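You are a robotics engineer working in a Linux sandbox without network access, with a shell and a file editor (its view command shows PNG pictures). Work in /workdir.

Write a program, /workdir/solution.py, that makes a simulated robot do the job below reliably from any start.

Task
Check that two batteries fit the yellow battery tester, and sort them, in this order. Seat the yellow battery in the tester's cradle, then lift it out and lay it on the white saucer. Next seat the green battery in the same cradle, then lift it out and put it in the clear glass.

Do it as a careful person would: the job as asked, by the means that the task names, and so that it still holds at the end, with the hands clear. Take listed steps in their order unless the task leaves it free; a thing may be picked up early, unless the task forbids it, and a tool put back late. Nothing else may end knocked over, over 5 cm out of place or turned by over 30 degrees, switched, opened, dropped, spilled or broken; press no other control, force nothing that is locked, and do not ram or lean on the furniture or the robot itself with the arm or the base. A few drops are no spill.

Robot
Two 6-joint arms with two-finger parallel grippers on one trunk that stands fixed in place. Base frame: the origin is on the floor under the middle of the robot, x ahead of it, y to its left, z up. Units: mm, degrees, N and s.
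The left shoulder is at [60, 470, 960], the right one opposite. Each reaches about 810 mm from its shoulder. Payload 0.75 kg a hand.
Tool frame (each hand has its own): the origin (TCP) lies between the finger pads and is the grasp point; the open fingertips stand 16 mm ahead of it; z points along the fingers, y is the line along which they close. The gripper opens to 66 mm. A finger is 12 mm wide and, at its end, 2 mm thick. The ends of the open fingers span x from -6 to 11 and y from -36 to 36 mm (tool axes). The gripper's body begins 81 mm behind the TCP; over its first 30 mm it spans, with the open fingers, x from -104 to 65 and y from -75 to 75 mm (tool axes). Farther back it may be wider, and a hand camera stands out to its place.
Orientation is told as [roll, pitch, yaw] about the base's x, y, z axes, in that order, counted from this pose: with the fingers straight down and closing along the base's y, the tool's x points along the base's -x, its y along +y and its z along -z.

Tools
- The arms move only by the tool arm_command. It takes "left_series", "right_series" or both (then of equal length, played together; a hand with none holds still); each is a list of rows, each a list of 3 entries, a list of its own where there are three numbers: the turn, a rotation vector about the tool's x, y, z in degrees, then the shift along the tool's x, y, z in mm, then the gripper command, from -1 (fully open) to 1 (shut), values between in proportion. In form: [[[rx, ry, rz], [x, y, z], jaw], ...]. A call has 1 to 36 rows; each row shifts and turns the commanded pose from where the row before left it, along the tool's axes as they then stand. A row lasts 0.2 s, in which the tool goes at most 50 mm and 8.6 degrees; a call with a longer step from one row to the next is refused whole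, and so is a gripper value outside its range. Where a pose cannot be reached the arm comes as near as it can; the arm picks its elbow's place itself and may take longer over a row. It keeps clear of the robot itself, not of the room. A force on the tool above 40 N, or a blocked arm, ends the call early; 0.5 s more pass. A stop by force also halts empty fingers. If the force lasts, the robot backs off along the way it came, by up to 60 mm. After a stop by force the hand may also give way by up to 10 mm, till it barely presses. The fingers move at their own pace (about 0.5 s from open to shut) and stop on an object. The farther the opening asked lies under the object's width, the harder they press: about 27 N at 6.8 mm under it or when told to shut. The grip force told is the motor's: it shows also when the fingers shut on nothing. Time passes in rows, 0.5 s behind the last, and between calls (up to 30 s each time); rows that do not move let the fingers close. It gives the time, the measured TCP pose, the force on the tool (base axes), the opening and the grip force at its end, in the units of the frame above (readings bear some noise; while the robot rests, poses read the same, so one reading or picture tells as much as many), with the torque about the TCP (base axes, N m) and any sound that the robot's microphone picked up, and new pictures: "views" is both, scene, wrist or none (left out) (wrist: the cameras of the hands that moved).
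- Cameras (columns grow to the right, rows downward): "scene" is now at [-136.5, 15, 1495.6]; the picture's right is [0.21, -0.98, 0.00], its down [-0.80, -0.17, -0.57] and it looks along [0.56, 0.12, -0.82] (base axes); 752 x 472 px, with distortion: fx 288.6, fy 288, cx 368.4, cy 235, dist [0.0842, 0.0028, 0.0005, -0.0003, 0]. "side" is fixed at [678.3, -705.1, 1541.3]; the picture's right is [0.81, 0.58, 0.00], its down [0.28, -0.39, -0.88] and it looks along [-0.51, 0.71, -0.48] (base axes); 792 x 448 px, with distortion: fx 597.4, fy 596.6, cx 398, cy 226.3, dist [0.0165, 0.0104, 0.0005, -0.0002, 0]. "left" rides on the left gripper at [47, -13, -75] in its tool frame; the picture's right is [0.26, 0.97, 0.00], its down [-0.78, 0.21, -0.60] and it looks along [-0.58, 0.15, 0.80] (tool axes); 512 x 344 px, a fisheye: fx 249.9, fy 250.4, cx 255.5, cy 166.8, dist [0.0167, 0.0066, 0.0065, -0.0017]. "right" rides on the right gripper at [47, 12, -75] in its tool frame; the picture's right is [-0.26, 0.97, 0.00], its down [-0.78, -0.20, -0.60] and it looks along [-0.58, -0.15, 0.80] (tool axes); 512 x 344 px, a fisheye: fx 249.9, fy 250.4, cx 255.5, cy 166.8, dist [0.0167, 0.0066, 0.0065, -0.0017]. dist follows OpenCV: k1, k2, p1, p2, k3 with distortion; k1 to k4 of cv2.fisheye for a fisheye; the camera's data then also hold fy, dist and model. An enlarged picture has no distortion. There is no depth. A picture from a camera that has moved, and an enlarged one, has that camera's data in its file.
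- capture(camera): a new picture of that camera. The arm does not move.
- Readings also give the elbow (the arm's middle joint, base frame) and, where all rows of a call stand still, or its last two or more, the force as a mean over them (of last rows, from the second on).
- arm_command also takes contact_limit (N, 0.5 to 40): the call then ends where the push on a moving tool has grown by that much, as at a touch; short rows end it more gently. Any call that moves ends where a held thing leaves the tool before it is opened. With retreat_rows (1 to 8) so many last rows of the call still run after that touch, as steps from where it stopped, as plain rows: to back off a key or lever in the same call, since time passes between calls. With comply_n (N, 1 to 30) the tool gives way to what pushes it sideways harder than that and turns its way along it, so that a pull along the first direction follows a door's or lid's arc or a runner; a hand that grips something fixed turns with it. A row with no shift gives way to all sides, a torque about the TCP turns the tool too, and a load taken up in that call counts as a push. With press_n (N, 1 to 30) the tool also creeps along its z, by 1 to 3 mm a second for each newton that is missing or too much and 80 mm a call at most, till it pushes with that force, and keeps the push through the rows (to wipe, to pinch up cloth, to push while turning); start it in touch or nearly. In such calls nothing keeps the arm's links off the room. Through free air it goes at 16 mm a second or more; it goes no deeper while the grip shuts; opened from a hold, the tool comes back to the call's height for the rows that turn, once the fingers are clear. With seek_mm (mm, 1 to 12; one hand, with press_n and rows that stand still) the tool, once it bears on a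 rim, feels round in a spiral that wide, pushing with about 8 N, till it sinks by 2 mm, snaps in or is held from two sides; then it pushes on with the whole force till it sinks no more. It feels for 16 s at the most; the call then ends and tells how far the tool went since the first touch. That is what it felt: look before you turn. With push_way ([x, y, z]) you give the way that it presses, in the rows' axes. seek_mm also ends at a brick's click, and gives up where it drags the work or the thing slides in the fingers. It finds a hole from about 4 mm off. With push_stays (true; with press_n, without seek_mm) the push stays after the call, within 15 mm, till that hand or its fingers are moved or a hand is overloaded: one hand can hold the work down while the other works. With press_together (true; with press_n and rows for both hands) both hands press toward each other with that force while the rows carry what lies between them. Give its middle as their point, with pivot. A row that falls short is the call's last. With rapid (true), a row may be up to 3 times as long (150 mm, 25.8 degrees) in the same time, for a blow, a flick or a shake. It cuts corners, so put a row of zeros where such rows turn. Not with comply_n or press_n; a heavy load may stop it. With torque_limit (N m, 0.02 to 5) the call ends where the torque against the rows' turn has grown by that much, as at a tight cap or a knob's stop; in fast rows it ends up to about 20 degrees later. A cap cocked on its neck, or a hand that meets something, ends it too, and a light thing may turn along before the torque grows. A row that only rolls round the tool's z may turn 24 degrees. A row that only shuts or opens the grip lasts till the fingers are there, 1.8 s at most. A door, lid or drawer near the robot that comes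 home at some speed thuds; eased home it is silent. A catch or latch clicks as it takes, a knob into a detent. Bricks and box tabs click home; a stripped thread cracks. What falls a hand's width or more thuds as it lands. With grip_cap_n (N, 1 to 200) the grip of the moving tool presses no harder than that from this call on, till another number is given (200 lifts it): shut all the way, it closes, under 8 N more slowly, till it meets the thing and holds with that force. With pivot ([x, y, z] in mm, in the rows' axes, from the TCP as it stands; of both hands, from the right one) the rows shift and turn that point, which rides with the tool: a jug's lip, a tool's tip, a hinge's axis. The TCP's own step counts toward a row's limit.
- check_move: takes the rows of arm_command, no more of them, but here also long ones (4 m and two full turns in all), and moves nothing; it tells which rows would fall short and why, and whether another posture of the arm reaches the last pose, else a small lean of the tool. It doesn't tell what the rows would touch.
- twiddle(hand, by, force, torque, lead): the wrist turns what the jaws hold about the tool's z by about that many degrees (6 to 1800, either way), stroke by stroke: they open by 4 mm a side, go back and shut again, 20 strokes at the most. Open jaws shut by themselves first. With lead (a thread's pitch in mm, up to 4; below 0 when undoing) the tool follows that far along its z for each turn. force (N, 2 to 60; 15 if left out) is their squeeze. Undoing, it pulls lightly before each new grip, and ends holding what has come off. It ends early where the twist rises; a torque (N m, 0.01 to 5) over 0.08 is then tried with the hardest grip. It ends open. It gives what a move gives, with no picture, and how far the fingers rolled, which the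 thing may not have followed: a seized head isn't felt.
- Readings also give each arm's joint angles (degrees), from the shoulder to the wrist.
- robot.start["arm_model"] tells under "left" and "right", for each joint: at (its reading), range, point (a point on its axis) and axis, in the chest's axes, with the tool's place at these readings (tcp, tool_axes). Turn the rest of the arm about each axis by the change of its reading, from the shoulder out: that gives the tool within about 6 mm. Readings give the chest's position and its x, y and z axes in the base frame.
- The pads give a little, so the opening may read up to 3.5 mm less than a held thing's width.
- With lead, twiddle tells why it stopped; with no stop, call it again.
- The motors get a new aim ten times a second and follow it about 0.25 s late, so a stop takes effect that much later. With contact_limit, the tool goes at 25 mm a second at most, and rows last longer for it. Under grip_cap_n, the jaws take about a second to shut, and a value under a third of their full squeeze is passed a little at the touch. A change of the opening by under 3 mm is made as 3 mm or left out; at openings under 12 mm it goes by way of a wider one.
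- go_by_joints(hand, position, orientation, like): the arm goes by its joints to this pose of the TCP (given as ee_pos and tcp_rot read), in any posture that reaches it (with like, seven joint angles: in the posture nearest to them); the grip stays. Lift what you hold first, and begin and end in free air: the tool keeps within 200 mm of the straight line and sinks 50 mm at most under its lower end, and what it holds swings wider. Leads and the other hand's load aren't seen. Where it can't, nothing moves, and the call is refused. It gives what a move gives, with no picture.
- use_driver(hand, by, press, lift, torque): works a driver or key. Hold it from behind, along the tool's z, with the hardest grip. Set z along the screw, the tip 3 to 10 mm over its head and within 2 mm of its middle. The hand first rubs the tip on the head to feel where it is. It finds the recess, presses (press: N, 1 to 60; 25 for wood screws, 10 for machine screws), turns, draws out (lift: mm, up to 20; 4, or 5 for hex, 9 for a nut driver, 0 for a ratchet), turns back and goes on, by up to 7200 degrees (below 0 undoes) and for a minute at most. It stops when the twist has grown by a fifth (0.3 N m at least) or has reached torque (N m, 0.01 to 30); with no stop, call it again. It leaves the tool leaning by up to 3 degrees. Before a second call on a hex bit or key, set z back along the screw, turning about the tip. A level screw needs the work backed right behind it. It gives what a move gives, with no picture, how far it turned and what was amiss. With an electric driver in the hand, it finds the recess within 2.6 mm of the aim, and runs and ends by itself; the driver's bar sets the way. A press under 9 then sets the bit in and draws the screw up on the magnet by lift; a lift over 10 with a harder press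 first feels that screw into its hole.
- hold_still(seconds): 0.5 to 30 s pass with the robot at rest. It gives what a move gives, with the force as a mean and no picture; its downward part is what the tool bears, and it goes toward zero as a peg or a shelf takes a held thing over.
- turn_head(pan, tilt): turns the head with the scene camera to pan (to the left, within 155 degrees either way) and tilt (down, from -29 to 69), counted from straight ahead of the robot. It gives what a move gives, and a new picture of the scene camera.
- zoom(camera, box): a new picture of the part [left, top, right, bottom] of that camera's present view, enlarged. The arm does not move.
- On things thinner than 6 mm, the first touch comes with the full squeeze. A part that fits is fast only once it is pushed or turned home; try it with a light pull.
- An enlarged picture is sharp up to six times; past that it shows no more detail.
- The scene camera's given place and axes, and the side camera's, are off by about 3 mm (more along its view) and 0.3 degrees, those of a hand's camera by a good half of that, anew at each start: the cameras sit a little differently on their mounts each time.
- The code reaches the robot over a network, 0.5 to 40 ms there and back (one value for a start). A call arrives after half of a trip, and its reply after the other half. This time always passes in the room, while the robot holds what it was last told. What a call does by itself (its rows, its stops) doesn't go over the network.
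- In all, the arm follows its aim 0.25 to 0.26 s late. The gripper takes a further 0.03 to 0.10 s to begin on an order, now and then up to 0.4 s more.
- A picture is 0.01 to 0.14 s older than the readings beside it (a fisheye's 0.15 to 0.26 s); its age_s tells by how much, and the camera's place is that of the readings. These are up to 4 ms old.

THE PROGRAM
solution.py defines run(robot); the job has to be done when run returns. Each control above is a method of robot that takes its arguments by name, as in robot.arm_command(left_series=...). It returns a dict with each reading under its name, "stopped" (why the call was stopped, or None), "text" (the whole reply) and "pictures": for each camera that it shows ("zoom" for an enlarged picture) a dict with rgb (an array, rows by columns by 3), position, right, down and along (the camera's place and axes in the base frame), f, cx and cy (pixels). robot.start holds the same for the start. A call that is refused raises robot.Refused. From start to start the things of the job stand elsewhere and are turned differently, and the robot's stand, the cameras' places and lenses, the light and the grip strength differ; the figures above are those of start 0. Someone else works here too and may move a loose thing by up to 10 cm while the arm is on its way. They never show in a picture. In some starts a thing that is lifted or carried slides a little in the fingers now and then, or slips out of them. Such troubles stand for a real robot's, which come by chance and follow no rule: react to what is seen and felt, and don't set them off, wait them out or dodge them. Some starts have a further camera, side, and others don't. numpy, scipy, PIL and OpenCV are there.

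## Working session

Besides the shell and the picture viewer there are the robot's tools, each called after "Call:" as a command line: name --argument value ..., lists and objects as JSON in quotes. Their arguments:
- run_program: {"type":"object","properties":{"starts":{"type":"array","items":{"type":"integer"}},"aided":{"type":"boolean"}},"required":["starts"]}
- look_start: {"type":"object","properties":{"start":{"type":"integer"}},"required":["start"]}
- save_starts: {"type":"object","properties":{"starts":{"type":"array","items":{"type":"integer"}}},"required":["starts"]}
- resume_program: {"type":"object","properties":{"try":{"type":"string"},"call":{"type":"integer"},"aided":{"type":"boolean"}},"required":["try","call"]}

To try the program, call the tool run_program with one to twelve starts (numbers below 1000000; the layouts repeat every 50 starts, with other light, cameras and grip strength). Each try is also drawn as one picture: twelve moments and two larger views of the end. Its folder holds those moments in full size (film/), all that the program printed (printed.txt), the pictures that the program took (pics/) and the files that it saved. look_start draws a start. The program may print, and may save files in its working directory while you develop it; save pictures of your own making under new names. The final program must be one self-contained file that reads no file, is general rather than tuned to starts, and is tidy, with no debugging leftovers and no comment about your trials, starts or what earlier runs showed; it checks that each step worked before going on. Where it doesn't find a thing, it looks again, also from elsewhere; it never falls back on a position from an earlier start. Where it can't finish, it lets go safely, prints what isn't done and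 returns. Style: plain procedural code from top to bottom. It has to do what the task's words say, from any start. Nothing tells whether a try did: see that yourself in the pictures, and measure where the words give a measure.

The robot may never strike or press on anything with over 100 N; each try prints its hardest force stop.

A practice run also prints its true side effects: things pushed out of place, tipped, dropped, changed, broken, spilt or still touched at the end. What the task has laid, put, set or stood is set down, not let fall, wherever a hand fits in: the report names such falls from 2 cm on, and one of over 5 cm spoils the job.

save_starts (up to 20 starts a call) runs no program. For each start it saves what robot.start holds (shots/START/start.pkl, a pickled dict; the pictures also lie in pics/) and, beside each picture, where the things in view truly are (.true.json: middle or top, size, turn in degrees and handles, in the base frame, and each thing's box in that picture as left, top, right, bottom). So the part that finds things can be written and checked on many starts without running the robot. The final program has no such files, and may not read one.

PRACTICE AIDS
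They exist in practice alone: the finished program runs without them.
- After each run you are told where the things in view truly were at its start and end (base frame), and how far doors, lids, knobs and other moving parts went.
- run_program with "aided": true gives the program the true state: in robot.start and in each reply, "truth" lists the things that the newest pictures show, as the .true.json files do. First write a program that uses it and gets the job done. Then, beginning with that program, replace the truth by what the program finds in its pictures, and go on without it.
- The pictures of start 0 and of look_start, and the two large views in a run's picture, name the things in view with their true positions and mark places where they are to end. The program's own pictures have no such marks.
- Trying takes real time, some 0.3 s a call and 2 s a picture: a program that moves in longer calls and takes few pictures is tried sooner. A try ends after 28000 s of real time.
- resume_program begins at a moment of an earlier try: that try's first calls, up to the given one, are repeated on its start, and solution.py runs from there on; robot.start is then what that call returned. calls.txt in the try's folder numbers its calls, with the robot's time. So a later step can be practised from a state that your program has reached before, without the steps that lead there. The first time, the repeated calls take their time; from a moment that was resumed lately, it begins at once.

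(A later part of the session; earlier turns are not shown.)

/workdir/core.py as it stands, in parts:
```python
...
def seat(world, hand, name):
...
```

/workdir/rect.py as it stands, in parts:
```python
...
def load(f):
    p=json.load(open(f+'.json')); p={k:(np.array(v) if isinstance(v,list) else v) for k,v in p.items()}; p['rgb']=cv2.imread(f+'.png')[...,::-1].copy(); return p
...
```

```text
truly, at the start (base frame, mm): rechargeable battery middle [271.0, 158.0, 887.0], turned 158.0 degrees; battery tester cradle top [352.0, 200.0, 898.0], turned 0.0 degrees; saucer middle [370.0, -80.0, 889.0], turned 29.0 degrees; rechargeable battery middle [260.0, 369.0, 887.0], turned 16.0 degrees; water glass middle [441.0, 351.0, 926.0], turned 94.0 degrees; encoder enter key middle [404.0, 493.0, 917.0], slid to -0.0 (shut 0.0, open 2.0); encoder zero key middle [404.0, 518.0, 917.0], slid to -0.0 (shut 0.0, open 2.0); encoder nine key middle [427.0, 493.0, 917.0], slid to -0.0 (shut 0.0, open 2.0); encoder eight key middle [427.0, 518.0, 917.0], slid to -0.0 (shut 0.0, open 2.0); encoder clear key middle [404.0, 543.0, 917.0], slid to -0.0 (shut 0.0, open 2.0); encoder six key middle [450.0, 493.0, 917.0], slid to -0.0 (shut 0.0, open 2.0); encoder seven key middle [427.0, 543.0, 917.0], slid to -0.0 (shut 0.0, open 2.0); returned key card middle [278.0, 510.0, 880.0], turned -98.0 degrees; encoder five key middle [450.0, 518.0, 917.0], slid to -0.0 (shut 0.0, open 2.0); encoder three key middle [473.0, 493.0, 917.0], slid to -0.0 (shut 0.0, open 2.0); encoder four key middle [450.0, 543.0, 917.0], slid to -0.0 (shut 0.0, open 2.0)
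truly, at the end (base frame, mm): rechargeable battery middle [368.0, -77.0, 892.0], turned 30.0 degrees; battery tester cradle top [356.0, 200.0, 898.0], turned 1.0 degrees; saucer middle [369.0, -79.0, 889.0], turned 29.0 degrees; rechargeable battery middle [440.0, 351.0, 901.0], turned 130.0 degrees; water glass middle [441.0, 351.0, 926.0], turned 93.0 degrees; encoder enter key middle [404.0, 493.0, 917.0], slid to -0.0 (shut 0.0, open 2.0); encoder nine key middle [427.0, 493.0, 917.0], slid to -0.0 (shut 0.0, open 2.0); encoder zero key middle [404.0, 518.0, 917.0], slid to -0.0 (shut 0.0, open 2.0); encoder eight key middle [427.0, 518.0, 917.0], slid to -0.0 (shut 0.0, open 2.0); encoder six key middle [450.0, 493.0, 917.0], slid to -0.0 (shut 0.0, open 2.0); encoder clear key middle [404.0, 543.0, 917.0], slid to -0.0 (shut 0.0, open 2.0); encoder five key middle [450.0, 518.0, 917.0], slid to -0.0 (shut 0.0, open 2.0); encoder seven key middle [427.0, 543.0, 917.0], slid to -0.0 (shut 0.0, open 2.0); encoder three key middle [473.0, 493.0, 917.0], slid to -0.0 (shut 0.0, open 2.0); returned key card middle [278.0, 510.0, 880.0], turned -98.0 degrees; encoder four key middle [450.0, 543.0, 917.0], slid to -0.0 (shut 0.0, open 2.0)
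truly, parts that move: encoder enter key slides from 0 (shut) to 2 (open) mm: -0 at the start, -0 to -0 on the way, -0 at the end; encoder zero key slides from 0 (shut) to 2 (open) mm: -0 at the start, -0 to -0 on the way, -0 at the end; encoder nine key slides from 0 (shut) to 2 (open) mm: -0 at the start, -0 to -0 on the way, -0 at the end; encoder eight key slides from 0 (shut) to 2 (open) mm: -0 at the start, -0 to -0 on the way, -0 at the end; encoder clear key slides from 0 (shut) to 2 (open) mm: -0 at the start, -0 to -0 on the way, -0 at the end; encoder six key slides from 0 (shut) to 2 (open) mm: -0 at the start, -0 to -0 on the way, -0 at the end; encoder seven key slides from 0 (shut) to 2 (open) mm: -0 at the start, -0 to -0 on the way, -0 at the end; encoder five key slides from 0 (shut) to 2 (open) mm: -0 at the start, -0 to -0 on the way, -0 at the end
Trying again: the yellow battery was not where it had been seen
Trying again: the yellow battery slipped out of the fingers
Done: both batteries fit the tester; the yellow one is on the saucer and the green one in the glass.

start 8431: the program ran to its end; ended at 167 s after 131 calls; force stops 0; side effects: none; picture: runs/030_start8431/film.png
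truly, at the start (base frame, mm): rechargeable battery middle [266.0, 40.0, 887.0], turned -101.0 degrees; battery tester cradle top [352.0, 100.0, 898.0], turned 0.0 degrees; saucer middle [358.0, -166.0, 889.0], turned -129.0 degrees; rechargeable battery middle [285.0, 309.0, 887.0], turned 151.0 degrees; water glass middle [408.0, 257.0, 926.0], turned -131.0 degrees; encoder enter key middle [404.0, 393.0, 917.0], slid to -0.0 (shut 0.0, open 2.0); encoder nine key middle [427.0, 393.0, 917.0], slid to -0.0 (shut 0.0, open 2.0); encoder zero key middle [404.0, 418.0, 917.0], slid to -0.0 (shut 0.0, open 2.0); encoder six key middle [450.0, 393.0, 917.0], slid to -0.0 (shut 0.0, open 2.0); encoder eight key middle [427.0, 418.0, 917.0], slid to -0.0 (shut 0.0, open 2.0); encoder clear key middle [404.0, 443.0, 917.0], slid to -0.0 (shut 0.0, open 2.0); encoder five key middle [450.0, 418.0, 917.0], slid to -0.0 (shut 0.0, open 2.0); encoder three key middle [473.0, 393.0, 917.0], slid to -0.0 (shut 0.0, open 2.0); returned key card middle [278.0, 410.0, 880.0], turned -98.0 degrees; encoder seven key middle [427.0, 443.0, 917.0], slid to -0.0 (shut 0.0, open 2.0); encoder two key middle [473.0, 418.0, 917.0], slid to -0.0 (shut 0.0, open 2.0)
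truly, at the end (base frame, mm): rechargeable battery middle [353.0, -158.0, 892.0], turned -150.0 degrees; battery tester cradle top [354.0, 99.0, 898.0], turned 0.0 degrees; saucer middle [358.0, -166.0, 889.0], turned -129.0 degrees; rechargeable battery middle [411.0, 257.0, 900.0], turned 86.0 degrees; water glass middle [409.0, 257.0, 926.0], turned -131.0 degrees; encoder zero key middle [404.0, 418.0, 917.0], slid to -0.0 (shut 0.0, open 2.0); encoder clear key middle [404.0, 443.0, 917.0], slid to -0.0 (shut 0.0, open 2.0); encoder enter key middle [404.0, 393.0, 917.0], slid to -0.0 (shut 0.0, open 2.0); encoder eight key middle [427.0, 418.0, 917.0], slid to -0.0 (shut 0.0, open 2.0); encoder seven key middle [427.0, 443.0, 917.0], slid to -0.0 (shut 0.0, open 2.0); encoder nine key middle [427.0, 393.0, 917.0], slid to -0.0 (shut 0.0, open 2.0); encoder five key middle [450.0, 418.0, 917.0], slid to -0.0 (shut 0.0, open 2.0); encoder four key middle [450.0, 443.0, 917.0], slid to -0.0 (shut 0.0, open 2.0); encoder six key middle [450.0, 393.0, 917.0], slid to -0.0 (shut 0.0, open 2.0); encoder two key middle [473.0, 418.0, 917.0], slid to -0.0 (shut 0.0, open 2.0); encoder one key middle [473.0, 443.0, 917.0], slid to -0.0 (shut 0.0, open 2.0)
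truly, parts that move: encoder enter key slides from 0 (shut) to 2 (open) mm: -0 at the start, -0 to -0 on the way, -0 at the end; encoder nine key slides from 0 (shut) to 2 (open) mm: -0 at the start, -0 to -0 on the way, -0 at the end; encoder zero key slides from 0 (shut) to 2 (open) mm: -0 at the start, -0 to -0 on the way, -0 at the end; encoder six key slides from 0 (shut) to 2 (open) mm: -0 at the start, -0 to -0 on the way, -0 at the end; encoder eight key slides from 0 (shut) to 2 (open) mm: -0 at the start, -0 to -0 on the way, -0 at the end; encoder clear key slides from 0 (shut) to 2 (open) mm: -0 at the start, -0 to -0 on the way, -0 at the end; encoder five key slides from 0 (shut) to 2 (open) mm: -0 at the start, -0 to -0 on the way, -0 at the end; encoder three key slides from 0 (shut) to 2 (open) mm: -0 at the start, -0 to -0 on the way, -0 at the end
Done: both batteries fit the tester; the yellow one is on the saucer and the green one in the glass.

start 8537: the program ran to its end; ended at 163 s after 132 calls; force stops 0; side effects: none; picture: runs/030_start8537/film.png
truly, at the start (base frame, mm): rechargeable battery middle [324.0, 179.0, 887.0], turned -47.0 degrees; battery tester cradle top [402.0, 150.0, 898.0], turned 0.0 degrees; saucer middle [462.0, -122.0, 889.0], turned -60.0 degrees; rechargeable battery middle [345.0, 253.0, 887.0], turned -91.0 degrees; water glass middle [453.0, 252.0, 926.0], turned 79.0 degrees; battery test button middle [442.0, 150.0, 900.0], slid to -0.0 (shut 0.0, open 2.0); battery tester middle [440.0, 150.0, 893.0], turned -90.0 degrees; encoder enter key middle [454.0, 443.0, 917.0], slid to -0.0 (shut 0.0, open 2.0); returned key card middle [328.0, 460.0, 880.0], turned -98.0 degrees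; encoder nine key middle [477.0, 443.0, 917.0], slid to -0.0 (shut 0.0, open 2.0); encoder zero key middle [454.0, 468.0, 917.0], slid to -0.0 (shut 0.0, open 2.0); encoder six key middle [500.0, 443.0, 917.0], slid to -0.0 (shut 0.0, open 2.0); encoder eight key middle [477.0, 468.0, 917.0], slid to -0.0 (shut 0.0, open 2.0); encoder clear key middle [454.0, 493.0, 917.0], slid to -0.0 (shut 0.0, open 2.0); encoder three key middle [523.0, 443.0, 917.0], slid to -0.0 (shut 0.0, open 2.0); encoder five key middle [500.0, 468.0, 917.0], slid to -0.0 (shut 0.0, open 2.0)
truly, at the end (base frame, mm): rechargeable battery middle [459.0, -120.0, 892.0], turned -141.0 degrees; battery tester cradle top [404.0, 150.0, 898.0], turned -1.0 degrees; saucer middle [462.0, -122.0, 889.0], turned -60.0 degrees; rechargeable battery middle [452.0, 251.0, 899.0], turned -64.0 degrees; water glass middle [453.0, 252.0, 926.0], turned 79.0 degrees; encoder enter key middle [454.0, 443.0, 917.0], slid to -0.0 (shut 0.0, open 2.0); encoder zero key middle [454.0, 468.0, 917.0], slid to -0.0 (shut 0.0, open 2.0); encoder clear key middle [454.0, 493.0, 917.0], slid to -0.0 (shut 0.0, open 2.0); returned key card middle [328.0, 460.0, 880.0], turned -98.0 degrees; encoder nine key middle [477.0, 443.0, 917.0], slid to -0.0 (shut 0.0, open 2.0); encoder eight key middle [477.0, 468.0, 917.0], slid to -0.0 (shut 0.0, open 2.0); encoder seven key middle [477.0, 493.0, 917.0], slid to -0.0 (shut 0.0, open 2.0); encoder six key middle [500.0, 443.0, 917.0], slid to -0.0 (shut 0.0, open 2.0); encoder five key middle [500.0, 468.0, 917.0], slid to -0.0 (shut 0.0, open 2.0); encoder four key middle [500.0, 493.0, 917.0], slid to -0.0 (shut 0.0, open 2.0); encoder three key middle [523.0, 443.0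, 917.0], slid to -0.0 (shut 0.0, open 2.0)
truly, parts that move: battery test button slides from 0 (shut) to 2 (open) mm: -0 at the start, -0 to -0 on the way, -0 at the end; encoder enter key slides from 0 (shut) to 2 (open) mm: -0 at the start, -0 to -0 on the way, -0 at the end; encoder nine key slides from 0 (shut) to 2 (open) mm: -0 at the start, -0 to -0 on the way, -0 at the end; encoder zero key slides from 0 (shut) to 2 (open) mm: -0 at the start, -0 to -0 on the way, -0 at the end; encoder six key slides from 0 (shut) to 2 (open) mm: -0 at the start, -0 to -0 on the way, -0 at the end; encoder eight key slides from 0 (shut) to 2 (open) mm: -0 at the start, -0 to -0 on the way, -0 at the end; encoder clear key slides from 0 (shut) to 2 (open) mm: -0 at the start, -0 to -0 on the way, -0 at the end; encoder three key slides from 0 (shut) to 2 (open) mm: -0 at the start, -0 to -0 on the way, -0 at the end
Done: both batteries fit the tester; the yellow one is on the saucer and the green one in the glass.

start 8641: the program ran to its end; ended at 177 s after 136 calls; force stops 0; side effects: none; picture: runs/030_start8641/film.png
truly, at the start (base frame, mm): rechargeable battery middle [228.0, 145.0, 887.0], turned -3.0 degrees; battery tester cradle top [352.0, 150.0, 898.0], turned 0.0 degrees; saucer middle [318.0, -44.0, 889.0], turned -79.0 degrees; rechargeable battery middle [236.0, 309.0, 887.0], turned -132.0 degrees; water glass middle [315.0, 267.0, 926.0], turned 74.0 degrees; encoder clear key middle [404.0, 493.0, 917.0], slid to -0.0 (shut 0.0, open 2.0); encoder zero key middle [404.0, 468.0, 917.0], slid to -0.0 (shut 0.0, open 2.0); encoder enter key middle [404.0, 443.0, 917.0], slid to -0.0 (shut 0.0, open 2.0); encoder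 seven key middle [427.0, 493.0, 917.0], slid to -0.0 (shut 0.0, open 2.0); encoder eight key middle [427.0, 468.0, 917.0], slid to -0.0 (shut 0.0, open 2.0); encoder nine key middle [427.0, 443.0, 917.0], slid to -0.0 (shut 0.0, open 2.0); encoder four key middle [450.0, 493.0, 917.0], slid to -0.0 (shut 0.0, open 2.0); encoder five key middle [450.0, 468.0, 917.0], slid to -0.0 (shut 0.0, open 2.0); encoder six key middle [450.0, 443.0, 917.0], slid to -0.0 (shut 0.0, open 2.0); encoder one key middle [473.0, 493.0, 917.0], slid to -0.0 (shut 0.0, open 2.0); encoder two key middle [473.0, 468.0, 917.0], slid to -0.0 (shut 0.0, open 2.0)
truly, at the end (base frame, mm): rechargeable battery middle [318.0, -46.0, 892.0], turned 29.0 degrees; battery tester cradle top [357.0, 152.0, 898.0], turned 0.0 degrees; saucer middle [318.0, -44.0, 889.0], turned -79.0 degrees; rechargeable battery middle [317.0, 268.0, 900.0], turned -61.0 degrees; water glass middle [315.0, 267.0, 926.0], turned 73.0 degrees; encoder enter key middle [404.0, 443.0, 917.0], slid to -0.0 (shut 0.0, open 2.0); encoder zero key middle [404.0, 468.0, 917.0], slid to -0.0 (shut 0.0, open 2.0); encoder nine key middle [427.0, 443.0, 917.0], slid to -0.0 (shut 0.0, open 2.0); encoder clear key middle [404.0, 493.0, 917.0], slid to -0.0 (shut 0.0, open 2.0); encoder eight key middle [427.0, 468.0, 917.0], slid to -0.0 (shut 0.0, open 2.0); encoder seven key middle [427.0, 493.0, 917.0], slid to -0.0 (shut 0.0, open 2.0); encoder six key middle [450.0, 443.0, 917.0], slid to -0.0 (shut 0.0, open 2.0); encoder five key middle [450.0, 468.0, 917.0], slid to -0.0 (shut 0.0, open 2.0); encoder four key middle [450.0, 493.0, 917.0], slid to -0.0 (shut 0.0, open 2.0); encoder three key middle [473.0, 443.0, 917.0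], slid to -0.0 (shut 0.0, open 2.0); encoder two key middle [473.0, 468.0, 917.0], slid to -0.0 (shut 0.0, open 2.0)
truly, parts that move: encoder clear key slides from 0 (shut) to 2 (open) mm: -0 at the start, -0 to -0 on the way, -0 at the end; encoder zero key slides from 0 (shut) to 2 (open) mm: -0 at the start, -0 to -0 on the way, -0 at the end; encoder enter key slides from 0 (shut) to 2 (open) mm: -0 at the start, -0 to -0 on the way, -0 at the end; encoder seven key slides from 0 (shut) to 2 (open) mm: -0 at the start, -0 to -0 on the way, -0 at the end; encoder eight key slides from 0 (shut) to 2 (open) mm: -0 at the start, -0 to -0 on the way, -0 at the end; encoder nine key slides from 0 (shut) to 2 (open) mm: -0 at the start, -0 to -0 on the way, -0 at the end; encoder four key slides from 0 (shut) to 2 (open) mm: -0 at the start, -0 to -0 on the way, -0 at the end; encoder five key slides from 0 (shut) to 2 (open) mm: -0 at the start, -0 to -0 on the way, -0 at the end
Trying again: the green battery slipped out of the fingers
Done: both batteries fit the tester; the yellow one is on the saucer and the green one in the glass.

start 8748: the program ran to its end; ended at 157 s after 135 calls; force stops 0; side effects: none; picture: runs/030_start8748/film.png
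truly, at the start (base frame, mm): rechargeable battery middle [275.0, 105.0, 887.0], turned -59.0 degrees; battery tester cradle top [352.0, 150.0, 898.0], turned 0.0 degrees; saucer middle [296.0, -26.0, 889.0], turned 83.0 degrees; rechargeable battery middle [233.0, 253.0, 887.0], turned 44.0 degrees; water glass middle [387.0, 325.0, 926.0], turned -128.0 degrees; encoder enter key middle [404.0, 443.0, 917.0], slid to -0.0 (shut 0.0, open 2.0); encoder zero key middle [404.0, 468.0, 917.0], slid to -0.0 (shut 0.0, open 2.0); encoder nine key middle [427.0, 443.0, 917.0], slid to -0.0 (shut 0.0, open 2.0); returned key card middle [278.0, 460.0, 880.0], turned -98.0 degrees; encoder eight key middle [427.0, 468.0, 917.0], slid to -0.0 (shut 0.0, open 2.0); encoder clear key middle [404.0, 493.0, 917.0], slid to -0.0 (shut 0.0, open 2.0); encoder six key middle [450.0, 443.0, 917.0], slid to -0.0 (shut 0.0, open 2.0); encoder seven key middle [427.0, 493.0, 917.0], slid to -0.0 (shut 0.0, open 2.0); encoder five key middle [450.0, 468.0, 917.0], slid to -0.0 (shut 0.0, open 2.0); encoder three key middle [473.0, 443.0, 917.0], slid to -0.0 (shut 0.0, open 2.0); encoder four key middle [450.0, 493.0, 917.0], slid to -0.0 (shut 0.0, open 2.0)
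truly, at the end (base frame, mm): rechargeable battery middle [296.0, -25.0, 892.0], turned -161.0 degrees; battery tester cradle top [349.0, 150.0, 898.0], turned 0.0 degrees; saucer middle [296.0, -26.0, 889.0], turned 83.0 degrees; rechargeable battery middle [388.0, 325.0, 900.0], turned 122.0 degrees; water glass middle [387.0, 325.0, 926.0], turned -129.0 degrees; encoder enter key middle [404.0, 443.0, 917.0], slid to -0.0 (shut 0.0, open 2.0); encoder zero key middle [404.0, 468.0, 917.0], slid to -0.0 (shut 0.0, open 2.0); encoder nine key middle [427.0, 443.0, 917.0], slid to -0.0 (shut 0.0, open 2.0); encoder clear key middle [404.0, 493.0, 917.0], slid to -0.0 (shut 0.0, open 2.0); encoder eight key middle [427.0, 468.0, 917.0], slid to -0.0 (shut 0.0, open 2.0); encoder six key middle [450.0, 443.0, 917.0], slid to -0.0 (shut 0.0, open 2.0); encoder seven key middle [427.0, 493.0, 917.0], slid to -0.0 (shut 0.0, open 2.0); encoder five key middle [450.0, 468.0, 917.0], slid to -0.0 (shut 0.0, open 2.0); encoder four key middle [450.0, 493.0, 917.0], slid to -0.0 (shut 0.0, open 2.0); encoder three key middle [473.0, 443.0, 917.0], slid to -0.0 (shut 0.0, open 2.0); encoder two key middle [473.0, 468.0, 917.0], slid to -0.0 (shut 0.0, open 2.0)
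truly, parts that move: encoder enter key slides from 0 (shut) to 2 (open) mm: -0 at the start, -0 to -0 on the way, -0 at the end; encoder zero key slides from 0 (shut) to 2 (open) mm: -0 at the start, -0 to -0 on the way, -0 at the end; encoder nine key slides from 0 (shut) to 2 (open) mm: -0 at the start, -0 to -0 on the way, -0 at the end; encoder eight key slides from 0 (shut) to 2 (open) mm: -0 at the start, -0 to -0 on the way, -0 at the end; encoder clear key slides from 0 (shut) to 2 (open) mm: -0 at the start, -0 to -0 on the way, -0 at the end; encoder six key slides from 0 (shut) to 2 (open) mm: -0 at the start, -0 to -0 on the way, -0 at the end; encoder seven key slides from 0 (shut) to 2 (open) mm: -0 at the start, -0 to -0 on the way, -0 at the end; encoder five key slides from 0 (shut) to 2 (open) mm: -0 at the start, -0 to -0 on the way, -0 at the end
Trying again: the yellow battery was not where it had been seen
Done: both batteries fit the tester; the yellow one is on the saucer and the green one in the glass.

start 8806: the program ran to its end; ended at 169 s after 135 calls; force stops 0; side effects: none; picture: runs/030_start8806/film.png
truly, at the start (base frame, mm): rechargeable battery middle [349.0, 71.0, 887.0], turned 98.0 degrees; battery tester cradle top [402.0, 150.0, 898.0], turned 0.0 degrees; saucer middle [406.0, -123.0, 889.0], turned 130.0 degrees; rechargeable battery middle [321.0, 349.0, 887.0], turned 96.0 degrees; water glass middle [491.0, 314.0, 926.0], turned 64.0 degrees; battery test button middle [442.0, 150.0, 900.0], slid to -0.0 (shut 0.0, open 2.0); battery tester middle [440.0, 150.0, 893.0], turned -90.0 degrees; returned key card middle [328.0, 460.0, 880.0], turned -98.0 degrees; encoder enter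 key middle [454.0, 443.0, 917.0], slid to -0.0 (shut 0.0, open 2.0); encoder nine key middle [477.0, 443.0, 917.0], slid to -0.0 (shut 0.0, open 2.0); encoder zero key middle [454.0, 468.0, 917.0], slid to -0.0 (shut 0.0, open 2.0); encoder six key middle [500.0, 443.0, 917.0], slid to -0.0 (shut 0.0, open 2.0); encoder eight key middle [477.0, 468.0, 917.0], slid to -0.0 (shut 0.0, open 2.0); encoder clear key middle [454.0, 493.0, 917.0], slid to -0.0 (shut 0.0, open 2.0); encoder five key middle [500.0, 468.0, 917.0], slid to -0.0 (shut 0.0, open 2.0); encoder three key middle [523.0, 443.0, 917.0], slid to -0.0 (shut 0.0, open 2.0)
truly, at the end (base frame, mm): rechargeable battery middle [405.0, -124.0, 892.0], turned 30.0 degrees; battery tester cradle top [404.0, 149.0, 898.0], turned 0.0 degrees; saucer middle [406.0, -123.0, 889.0], turned 130.0 degrees; rechargeable battery middle [494.0, 313.0, 899.0], turned 71.0 degrees; water glass middle [491.0, 314.0, 926.0], turned 64.0 degrees; encoder enter key middle [454.0, 443.0, 917.0], slid to -0.0 (shut 0.0, open 2.0); encoder zero key middle [454.0, 468.0, 917.0], slid to -0.0 (shut 0.0, open 2.0); returned key card middle [328.0, 460.0, 880.0], turned -98.0 degrees; encoder clear key middle [454.0, 493.0, 917.0], slid to -0.0 (shut 0.0, open 2.0); encoder nine key middle [477.0, 443.0, 917.0], slid to -0.0 (shut 0.0, open 2.0); encoder eight key middle [477.0, 468.0, 917.0], slid to -0.0 (shut 0.0, open 2.0); encoder seven key middle [477.0, 493.0, 917.0], slid to -0.0 (shut 0.0, open 2.0); encoder six key middle [500.0, 443.0, 917.0], slid to -0.0 (shut 0.0, open 2.0); encoder five key middle [500.0, 468.0, 917.0], slid to -0.0 (shut 0.0, open 2.0); encoder four key middle [500.0, 493.0, 917.0], slid to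 -0.0 (shut 0.0, open 2.0); encoder three key middle [523.0, 443.0, 917.0], slid to -0.0 (shut 0.0, open 2.0)
truly, parts that move: battery test button slides from 0 (shut) to 2 (open) mm: -0 at the start, -0 to -0 on the way, -0 at the end; encoder enter key slides from 0 (shut) to 2 (open) mm: -0 at the start, -0 to -0 on the way, -0 at the end; encoder nine key slides from 0 (shut) to 2 (open) mm: -0 at the start, -0 to -0 on the way, -0 at the end; encoder zero key slides from 0 (shut) to 2 (open) mm: -0 at the start, -0 to -0 on the way, -0 at the end; encoder six key slides from 0 (shut) to 2 (open) mm: -0 at the start, -0 to -0 on the way, -0 at the end; encoder eight key slides from 0 (shut) to 2 (open) mm: -0 at the start, -0 to -0 on the way, -0 at the end; encoder clear key slides from 0 (shut) to 2 (open) mm: -0 at the start, -0 to -0 on the way, -0 at the end; encoder five key slides from 0 (shut) to 2 (open) mm: -0 at the start, -0 to -0 on the way, -0 at the end
Trying again: the yellow battery was not where it had been seen
Done: both batteries fit the tester; the yellow one is on the saucer and the green one in the glass.

start 8915: the program ran to its end; ended at 170 s after 132 calls; force stops 0; side effects: none; picture: runs/030_start8915/film.png
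truly, at the start (base frame, mm): rechargeable battery middle [296.0, 119.0, 887.0], turned 66.0 degrees; battery tester cradle top [352.0, 150.0, 898.0], turned 0.0 degrees; saucer middle [309.0, -115.0, 889.0], turned 80.0 degrees; rechargeable battery middle [313.0, 266.0, 887.0], turned 53.0 degrees; water glass middle [427.0, 293.0, 926.0], turned -63.0 degrees; encoder enter key middle [404.0, 443.0, 917.0], slid to -0.0 (shut 0.0, open 2.0); battery test button middle [392.0, 150.0, 900.0], slid to -0.0 (shut 0.0, open 2.0); encoder nine key middle [427.0, 443.0, 917.0], slid to -0.0 (shut 0.0, open 2.0); battery tester middle [390.0, 150.0, 893.0], turned -90.0 degrees; encoder zero key middle [404.0, 468.0, 917.0], slid to -0.0 (shut 0.0, open 2.0); encoder six key middle [450.0, 443.0, 917.0], slid to -0.0 (shut 0.0, open 2.0); encoder eight key middle [427.0, 468.0, 917.0], slid to -0.0 (shut 0.0, open 2.0); encoder three key middle [473.0, 443.0, 917.0], slid to -0.0 (shut 0.0, open 2.0); returned key card middle [278.0, 460.0, 880.0], turned -98.0 degrees; encoder clear key middle [404.0, 493.0, 917.0], slid to -0.0 (shut 0.0, open 2.0); encoder five key middle [450.0, 468.0, 917.0], slid to -0.0 (shut 0.0, open 2.0)
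truly, at the end (base frame, mm): rechargeable battery middle [310.0, -117.0, 892.0], turned 19.0 degrees; battery tester cradle top [349.0, 150.0, 898.0], turned -1.0 degrees; saucer middle [309.0, -115.0, 889.0], turned 80.0 degrees; rechargeable battery middle [428.0, 294.0, 900.0], turned 122.0 degrees; water glass middle [427.0, 293.0, 926.0], turned -63.0 degrees; encoder enter key middle [404.0, 443.0, 917.0], slid to -0.0 (shut 0.0, open 2.0); encoder zero key middle [404.0, 468.0, 917.0], slid to -0.0 (shut 0.0, open 2.0); encoder nine key middle [427.0, 443.0, 917.0], slid to -0.0 (shut 0.0, open 2.0); encoder clear key middle [404.0, 493.0, 917.0], slid to -0.0 (shut 0.0, open 2.0); encoder eight key middle [427.0, 468.0, 917.0], slid to -0.0 (shut 0.0, open 2.0); encoder six key middle [450.0, 443.0, 917.0], slid to -0.0 (shut 0.0, open 2.0); encoder seven key middle [427.0, 493.0, 917.0], slid to -0.0 (shut 0.0, open 2.0); encoder five key middle [450.0, 468.0, 917.0], slid to -0.0 (shut 0.0, open 2.0); encoder four key middle [450.0, 493.0, 917.0], slid to -0.0 (shut 0.0, open 2.0); encoder three key middle [473.0, 443.0, 917.0], slid to -0.0 (shut 0.0, open 2.0); encoder two key middle [473.0, 468.0, 917.0], slid to -0.0 (shut 0.0, open 2.0)
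truly, parts that move: encoder enter key slides from 0 (shut) to 2 (open) mm: -0 at the start, -0 to -0 on the way, -0 at the end; battery test button slides from 0 (shut) to 2 (open) mm: -0 at the start, -0 to -0 on the way, -0 at the end; encoder nine key slides from 0 (shut) to 2 (open) mm: -0 at the start, -0 to -0 on the way, -0 at the end; encoder zero key slides from 0 (shut) to 2 (open) mm: -0 at the start, -0 to -0 on the way, -0 at the end; encoder six key slides from 0 (shut) to 2 (open) mm: -0 at the start, -0 to -0 on the way, -0 at the end; encoder eight key slides from 0 (shut) to 2 (open) mm: -0 at the start, -0 to -0 on the way, -0 at the end; encoder three key slides from 0 (shut) to 2 (open) mm: -0 at the start, -0 to -0 on the way, -0 at the end; encoder clear key slides from 0 (shut) to 2 (open) mm: -0 at the start, -0 to -0 on the way, -0 at the end
Done: both batteries fit the tester; the yellow one is on the saucer and the green one in the glass.

start 9028: the program ran to its end; ended at 189 s after 147 calls; force stops 0; side effects: none; picture: runs/030_start9028/film.png
truly, at the start (base frame, mm): rechargeable battery middle [281.0, 141.0, 887.0], turned 160.0 degrees; battery tester cradle top [352.0, 200.0, 898.0], turned 0.0 degrees; saucer middle [358.0, -73.0, 889.0], turned -39.0 degrees; rechargeable battery middle [254.0, 302.0, 887.0], turned -1.0 degrees; water glass middle [358.0, 353.0, 926.0], turned 178.0 degrees; battery test button middle [392.0, 200.0, 900.0], slid to -0.0 (shut 0.0, open 2.0); battery tester middle [390.0, 200.0, 893.0], turned -90.0 degrees; encoder enter key middle [404.0, 493.0, 917.0], slid to -0.0 (shut 0.0, open 2.0); encoder nine key middle [427.0, 493.0, 917.0], slid to -0.0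 (shut 0.0, open 2.0); encoder zero key middle [404.0, 518.0, 917.0], slid to -0.0 (shut 0.0, open 2.0); encoder six key middle [450.0, 493.0, 917.0], slid to -0.0 (shut 0.0, open 2.0); returned key card middle [278.0, 510.0, 880.0], turned -98.0 degrees; encoder eight key middle [427.0, 518.0, 917.0], slid to -0.0 (shut 0.0, open 2.0); encoder clear key middle [404.0, 543.0, 917.0], slid to -0.0 (shut 0.0, open 2.0); encoder three key middle [473.0, 493.0, 917.0], slid to -0.0 (shut 0.0, open 2.0); encoder five key middle [450.0, 518.0, 917.0], slid to -0.0 (shut 0.0, open 2.0)
truly, at the end (base frame, mm): rechargeable battery middle [359.0, -72.0, 892.0], turned -150.0 degrees; battery tester cradle top [354.0, 200.0, 898.0], turned 0.0 degrees; saucer middle [358.0, -73.0, 889.0], turned -39.0 degrees; rechargeable battery middle [359.0, 353.0, 898.0], turned 139.0 degrees; water glass middle [358.0, 352.0, 926.0], turned 180.0 degrees; encoder enter key middle [404.0, 493.0, 917.0], slid to -0.0 (shut 0.0, open 2.0); encoder nine key middle [427.0, 493.0, 917.0], slid to -0.0 (shut 0.0, open 2.0); encoder zero key middle [404.0, 518.0, 917.0], slid to -0.0 (shut 0.0, open 2.0); encoder eight key middle [427.0, 518.0, 917.0], slid to -0.0 (shut 0.0, open 2.0); encoder six key middle [450.0, 493.0, 917.0], slid to -0.0 (shut 0.0, open 2.0); encoder clear key middle [404.0, 543.0, 917.0], slid to -0.0 (shut 0.0, open 2.0); encoder five key middle [450.0, 518.0, 917.0], slid to -0.0 (shut 0.0, open 2.0); encoder seven key middle [427.0, 543.0, 917.0], slid to -0.0 (shut 0.0, open 2.0); encoder three key middle [473.0, 493.0, 917.0], slid to -0.0 (shut 0.0, open 2.0); encoder four key middle [450.0, 543.0, 917.0], slid to -0.0 (shut 0.0, open 2.0); encoder two key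 middle [473.0, 518.0, 917.0], slid to -0.0 (shut 0.0, open 2.0)
truly, parts that move: battery test button slides from 0 (shut) to 2 (open) mm: -0 at the start, -0 to -0 on the way, -0 at the end; encoder enter key slides from 0 (shut) to 2 (open) mm: -0 at the start, -0 to -0 on the way, -0 at the end; encoder nine key slides from 0 (shut) to 2 (open) mm: -0 at the start, -0 to -0 on the way, -0 at the end; encoder zero key slides from 0 (shut) to 2 (open) mm: -0 at the start, -0 to -0 on the way, -0 at the end; encoder six key slides from 0 (shut) to 2 (open) mm: -0 at the start, -0 to -0 on the way, -0 at the end; encoder eight key slides from 0 (shut) to 2 (open) mm: -0 at the start, -0 to -0 on the way, -0 at the end; encoder clear key slides from 0 (shut) to 2 (open) mm: -0 at the start, -0 to -0 on the way, -0 at the end; encoder three key slides from 0 (shut) to 2 (open) mm: -0 at the start, -0 to -0 on the way, -0 at the end
Trying again: the green battery slipped out of the fingers
Done: both batteries fit the tester; the yellow one is on the saucer and the green one in the glass.

start 9133: the program ran to its end; ended at 190 s after 149 calls; force stops 0; side effects: none; picture: runs/030_start9133/film.png
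truly, at the start (base frame, mm): rechargeable battery middle [416.0, -3.0, 887.0], turned -113.0 degrees; battery tester cradle top [352.0, 100.0, 898.0], turned 0.0 degrees; saucer middle [343.0, -174.0, 889.0], turned -112.0 degrees; rechargeable battery middle [239.0, 73.0, 887.0], turned 91.0 degrees; water glass middle [309.0, 218.0, 926.0], turned -178.0 degrees; battery test button middle [392.0, 100.0, 900.0], slid to -0.0 (shut 0.0, open 2.0); battery tester middle [390.0, 100.0, 893.0], turned -90.0 degrees; encoder enter key middle [404.0, 393.0, 917.0], slid to -0.0 (shut 0.0, open 2.0); encoder nine key middle [427.0, 393.0, 917.0], slid to -0.0 (shut 0.0, open 2.0); returned key card middle [278.0, 410.0, 880.0], turned -98.0 degrees; encoder zero key middle [404.0, 418.0, 917.0], slid to -0.0 (shut 0.0, open 2.0); encoder six key middle [450.0, 393.0, 917.0], slid to -0.0 (shut 0.0, open 2.0); encoder eight key middle [427.0, 418.0, 917.0], slid to -0.0 (shut 0.0, open 2.0); encoder three key middle [473.0, 393.0, 917.0], slid to -0.0 (shut 0.0, open 2.0); encoder clear key middle [404.0, 443.0, 917.0], slid to -0.0 (shut 0.0, open 2.0); encoder five key middle [450.0, 418.0, 917.0], slid to -0.0 (shut 0.0, open 2.0)
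truly, at the end (base frame, mm): rechargeable battery middle [338.0, -166.0, 892.0], turned 21.0 degrees; battery tester cradle top [353.0, 100.0, 898.0], turned 0.0 degrees; saucer middle [343.0, -174.0, 889.0], turned -112.0 degrees; rechargeable battery middle [311.0, 218.0, 900.0], turned 112.0 degrees; water glass middle [309.0, 218.0, 926.0], turned -177.0 degrees; encoder zero key middle [404.0, 418.0, 917.0], slid to -0.0 (shut 0.0, open 2.0); encoder clear key middle [404.0, 443.0, 917.0], slid to -0.0 (shut 0.0, open 2.0); encoder enter key middle [404.0, 393.0, 917.0], slid to -0.0 (shut 0.0, open 2.0); encoder eight key middle [427.0, 418.0, 917.0], slid to -0.0 (shut 0.0, open 2.0); encoder seven key middle [427.0, 443.0, 917.0], slid to -0.0 (shut 0.0, open 2.0); encoder nine key middle [427.0, 393.0, 917.0], slid to -0.0 (shut 0.0, open 2.0); encoder five key middle [450.0, 418.0, 917.0], slid to -0.0 (shut 0.0, open 2.0); encoder four key middle [450.0, 443.0, 917.0], slid to -0.0 (shut 0.0, open 2.0); encoder six key middle [450.0, 393.0, 917.0], slid to -0.0 (shut 0.0, open 2.0); encoder two key middle [473.0, 418.0, 917.0], slid to -0.0 (shut 0.0, open 2.0); encoder one key middle [473.0, 443.0, 917.0], slid to -0.0 (shut 0.0, open 2.0)
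truly, parts that move: battery test button slides from 0 (shut) to 2 (open) mm: -0 at the start, -0 to -0 on the way, -0 at the end; encoder enter key slides from 0 (shut) to 2 (open) mm: -0 at the start, -0 to -0 on the way, -0 at the end; encoder nine key slides from 0 (shut) to 2 (open) mm: -0 at the start, -0 to -0 on the way, -0 at the end; encoder zero key slides from 0 (shut) to 2 (open) mm: -0 at the start, -0 to -0 on the way, -0 at the end; encoder six key slides from 0 (shut) to 2 (open) mm: -0 at the start, -0 to -0 on the way, -0 at the end; encoder eight key slides from 0 (shut) to 2 (open) mm: -0 at the start, -0 to -0 on the way, -0 at the end; encoder three key slides from 0 (shut) to 2 (open) mm: -0 at the start, -0 to -0 on the way, -0 at the end; encoder clear key slides from 0 (shut) to 2 (open) mm: -0 at the start, -0 to -0 on the way, -0 at the end
Trying again: the green battery was not where it had been seen
Done: both batteries fit the tester; the yellow one is on the saucer and the green one in the glass.
```

```bash
cd /workdir && sed -n 28,60p runs/030_start8002/calls.txt | cut -c1-200; ls runs/030_start8002/pics | head -40 | tr '\n' ' '; cat runs/030_start8002/pics/$(ls runs/030_start8002/pics | grep json | sed -n 20p) | head -30
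```

```text
28 30.7 s arm_command
29 32.4 s arm_command
30 34.5 s arm_command
31 34.5 s zoom
32 34.6 s zoom
33 35.9 s zoom
34 40.2 s arm_command
35 40.2 s zoom
36 40.3 s zoom
37 43.1 s arm_command
38 43.1 s zoom
39 45.7 s arm_command
40 47.6 s arm_command
41 49.7 s arm_command
42 49.7 s zoom
43 49.8 s zoom
44 49.9 s zoom
45 50.2 s zoom
46 52.2 s arm_command
47 52.2 s zoom
48 53.6 s arm_command
49 55.9 s arm_command
50 57.7 s arm_command
51 60.0 s arm_command
52 60.0 s zoom
53 60.0 s zoom
54 66.2 s arm_command
55 66.2 s zoom
56 68.5 s arm_command
57 70.6 s arm_command
58 72.6 s arm_command
59 74.9 s arm_command
60 74.9 s zoom
000_left.json 000_left.png 000_right.json 000_right.png 000_scene.json 000_scene.png 000_side.json 000_side.png 001_scene.json 001_scene.png 002_zoom.json 002_zoom.png 003_zoom.json 003_zoom.png 006_zoom.json 006_zoom.png 007_zoom.json 007_zoom.png 008_zoom.json 008_zoom.png 009_zoom.json 009_zoom.png 010_zoom.json 010_zoom.png 011_zoom.json 011_zoom.png 012_zoom.json 012_zoom.png 013_zoom.json 013_zoom.png 014_zoom.json 014_zoom.png 015_zoom.json 015_zoom.png 018_zoom.json 018_zoom.png 019_zoom.json 019_zoom.png 021_zoom.json 021_zoom.png {"position": [-126.4, 9.9, 1508.8], "right": [0.1217, -0.9926, 0.0], "down": [-0.7037, -0.0863, -0.7053], "along": [0.7, 0.0858, -0.709], "f": 1761.5, "cx": 546.5, "cy": 107.7, "age_s": 0.023}
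```

```bash
cd /workdir && cat > seatcheck.py <<'E'
import json,glob,numpy as np,cv2
C={8002:(355,150),8111:(404,100),8219:(402,200),8324:(354,200),8431:(353,100),8537:(403,150),8641:(354,151),8748:(350,150),8806:(403,150),8915:(350,150),9028:(353,200),9133:(352,100)}
rows=[]
for s,(x,y) in C.items():
    tiles=[];last=-99
    for f in sorted(glob.glob(f'runs/030_start{s}/pics/*_zoom.json')):
        j=json.load(open(f)); n=int(f.split('/')[-1][:3])
        if j['position'][2]<1400: continue
        d=np.array([x,y,905])-j['position']; z=d@j['along']
        u,v=j['f']*(d@j['right'])/z+j['cx'],j['f']*(d@j['down'])/z+j['cy']
        im=cv2.imread(f[:-4]+'png'); h,w=im.shape[:2]
        if np.hypot(u-w/2,v-h/2)*z/j['f']<13 and j['f']>1200 and n>30 and n-last>12:
            last=n
            t=cv2.resize(im[h//2-100:h//2+70,w//2-130:w//2+130],(260,170)); cv2.putText(t,f'{s}:{n}',(3,14),0,.5,(255,255,255),2); tiles.append(t)
    print(s,len(tiles))
    rows+=tiles
while len(rows)%6: rows.append(0*rows[0])
cv2.imwrite('v/seat.png',np.vstack([np.hstack(rows[i:i+6]) for i in range(0,len(rows),6)]))
E
python seatcheck.py
```

```text
8002 2
8111 3
8219 2
8324 2
8431 2
8537 2
8641 3
8748 2
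8806 2
8915 2
9028 3
9133 2
```

View /workdir/v/seat.png

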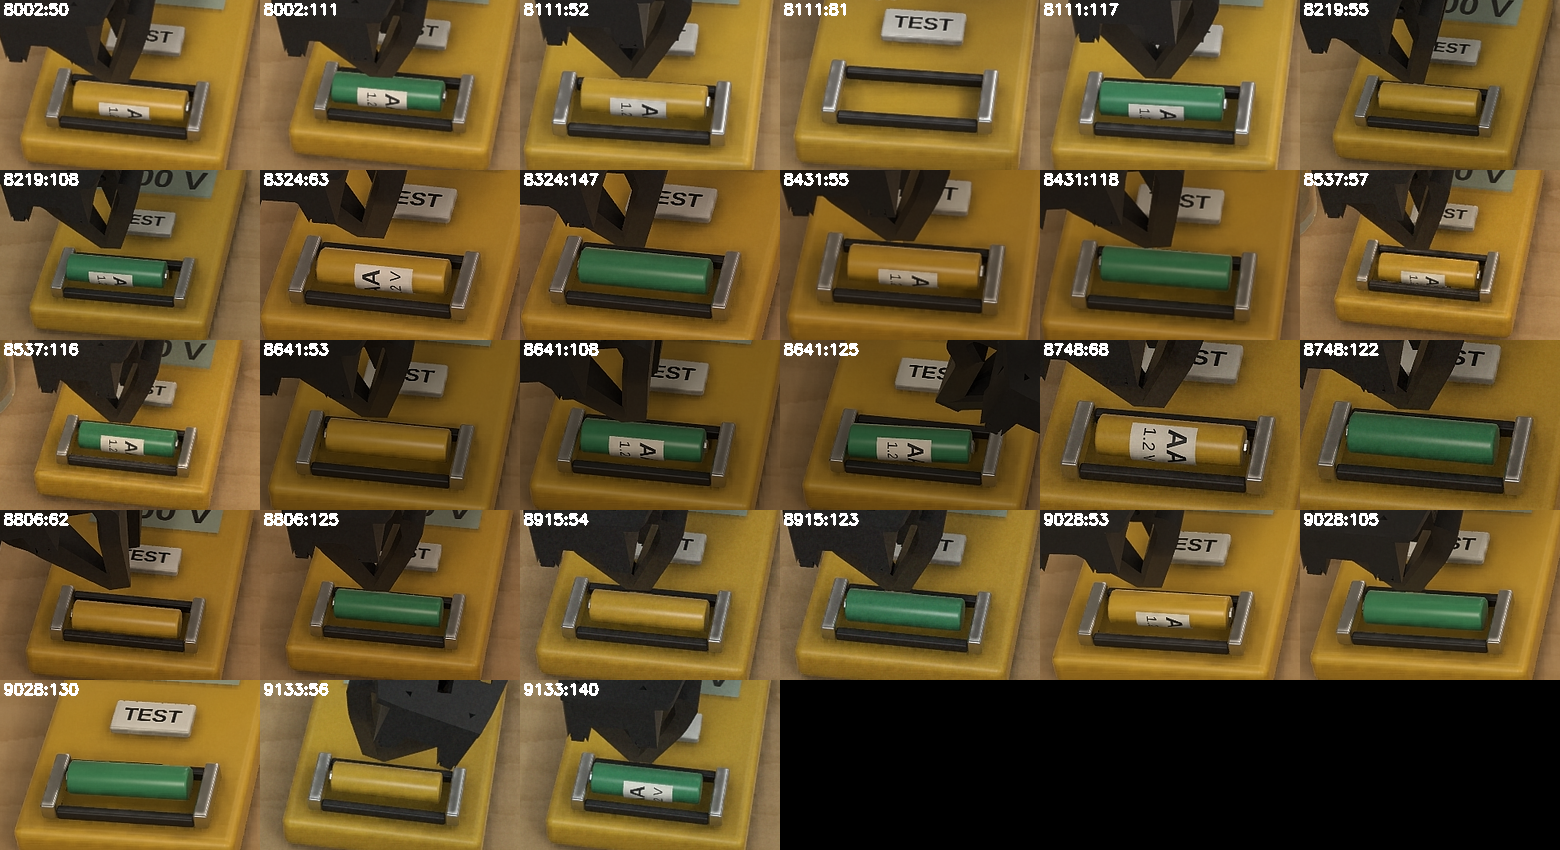

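```bash
cd /workdir && cmp core.py solution.py && echo "solution.py is the tested clean file" && tail -5 solution.py
```

```text
solution.py is the tested clean file
        if name not in world.tested:
            print(f"Not done: seating the {name} in the tester.")
        print(f"Not done: taking the {name} to the {place}.")
    if not to_do:
        print("Done: both batteries fit the tester; the yellow one is on the saucer and the green one in the glass.")
```

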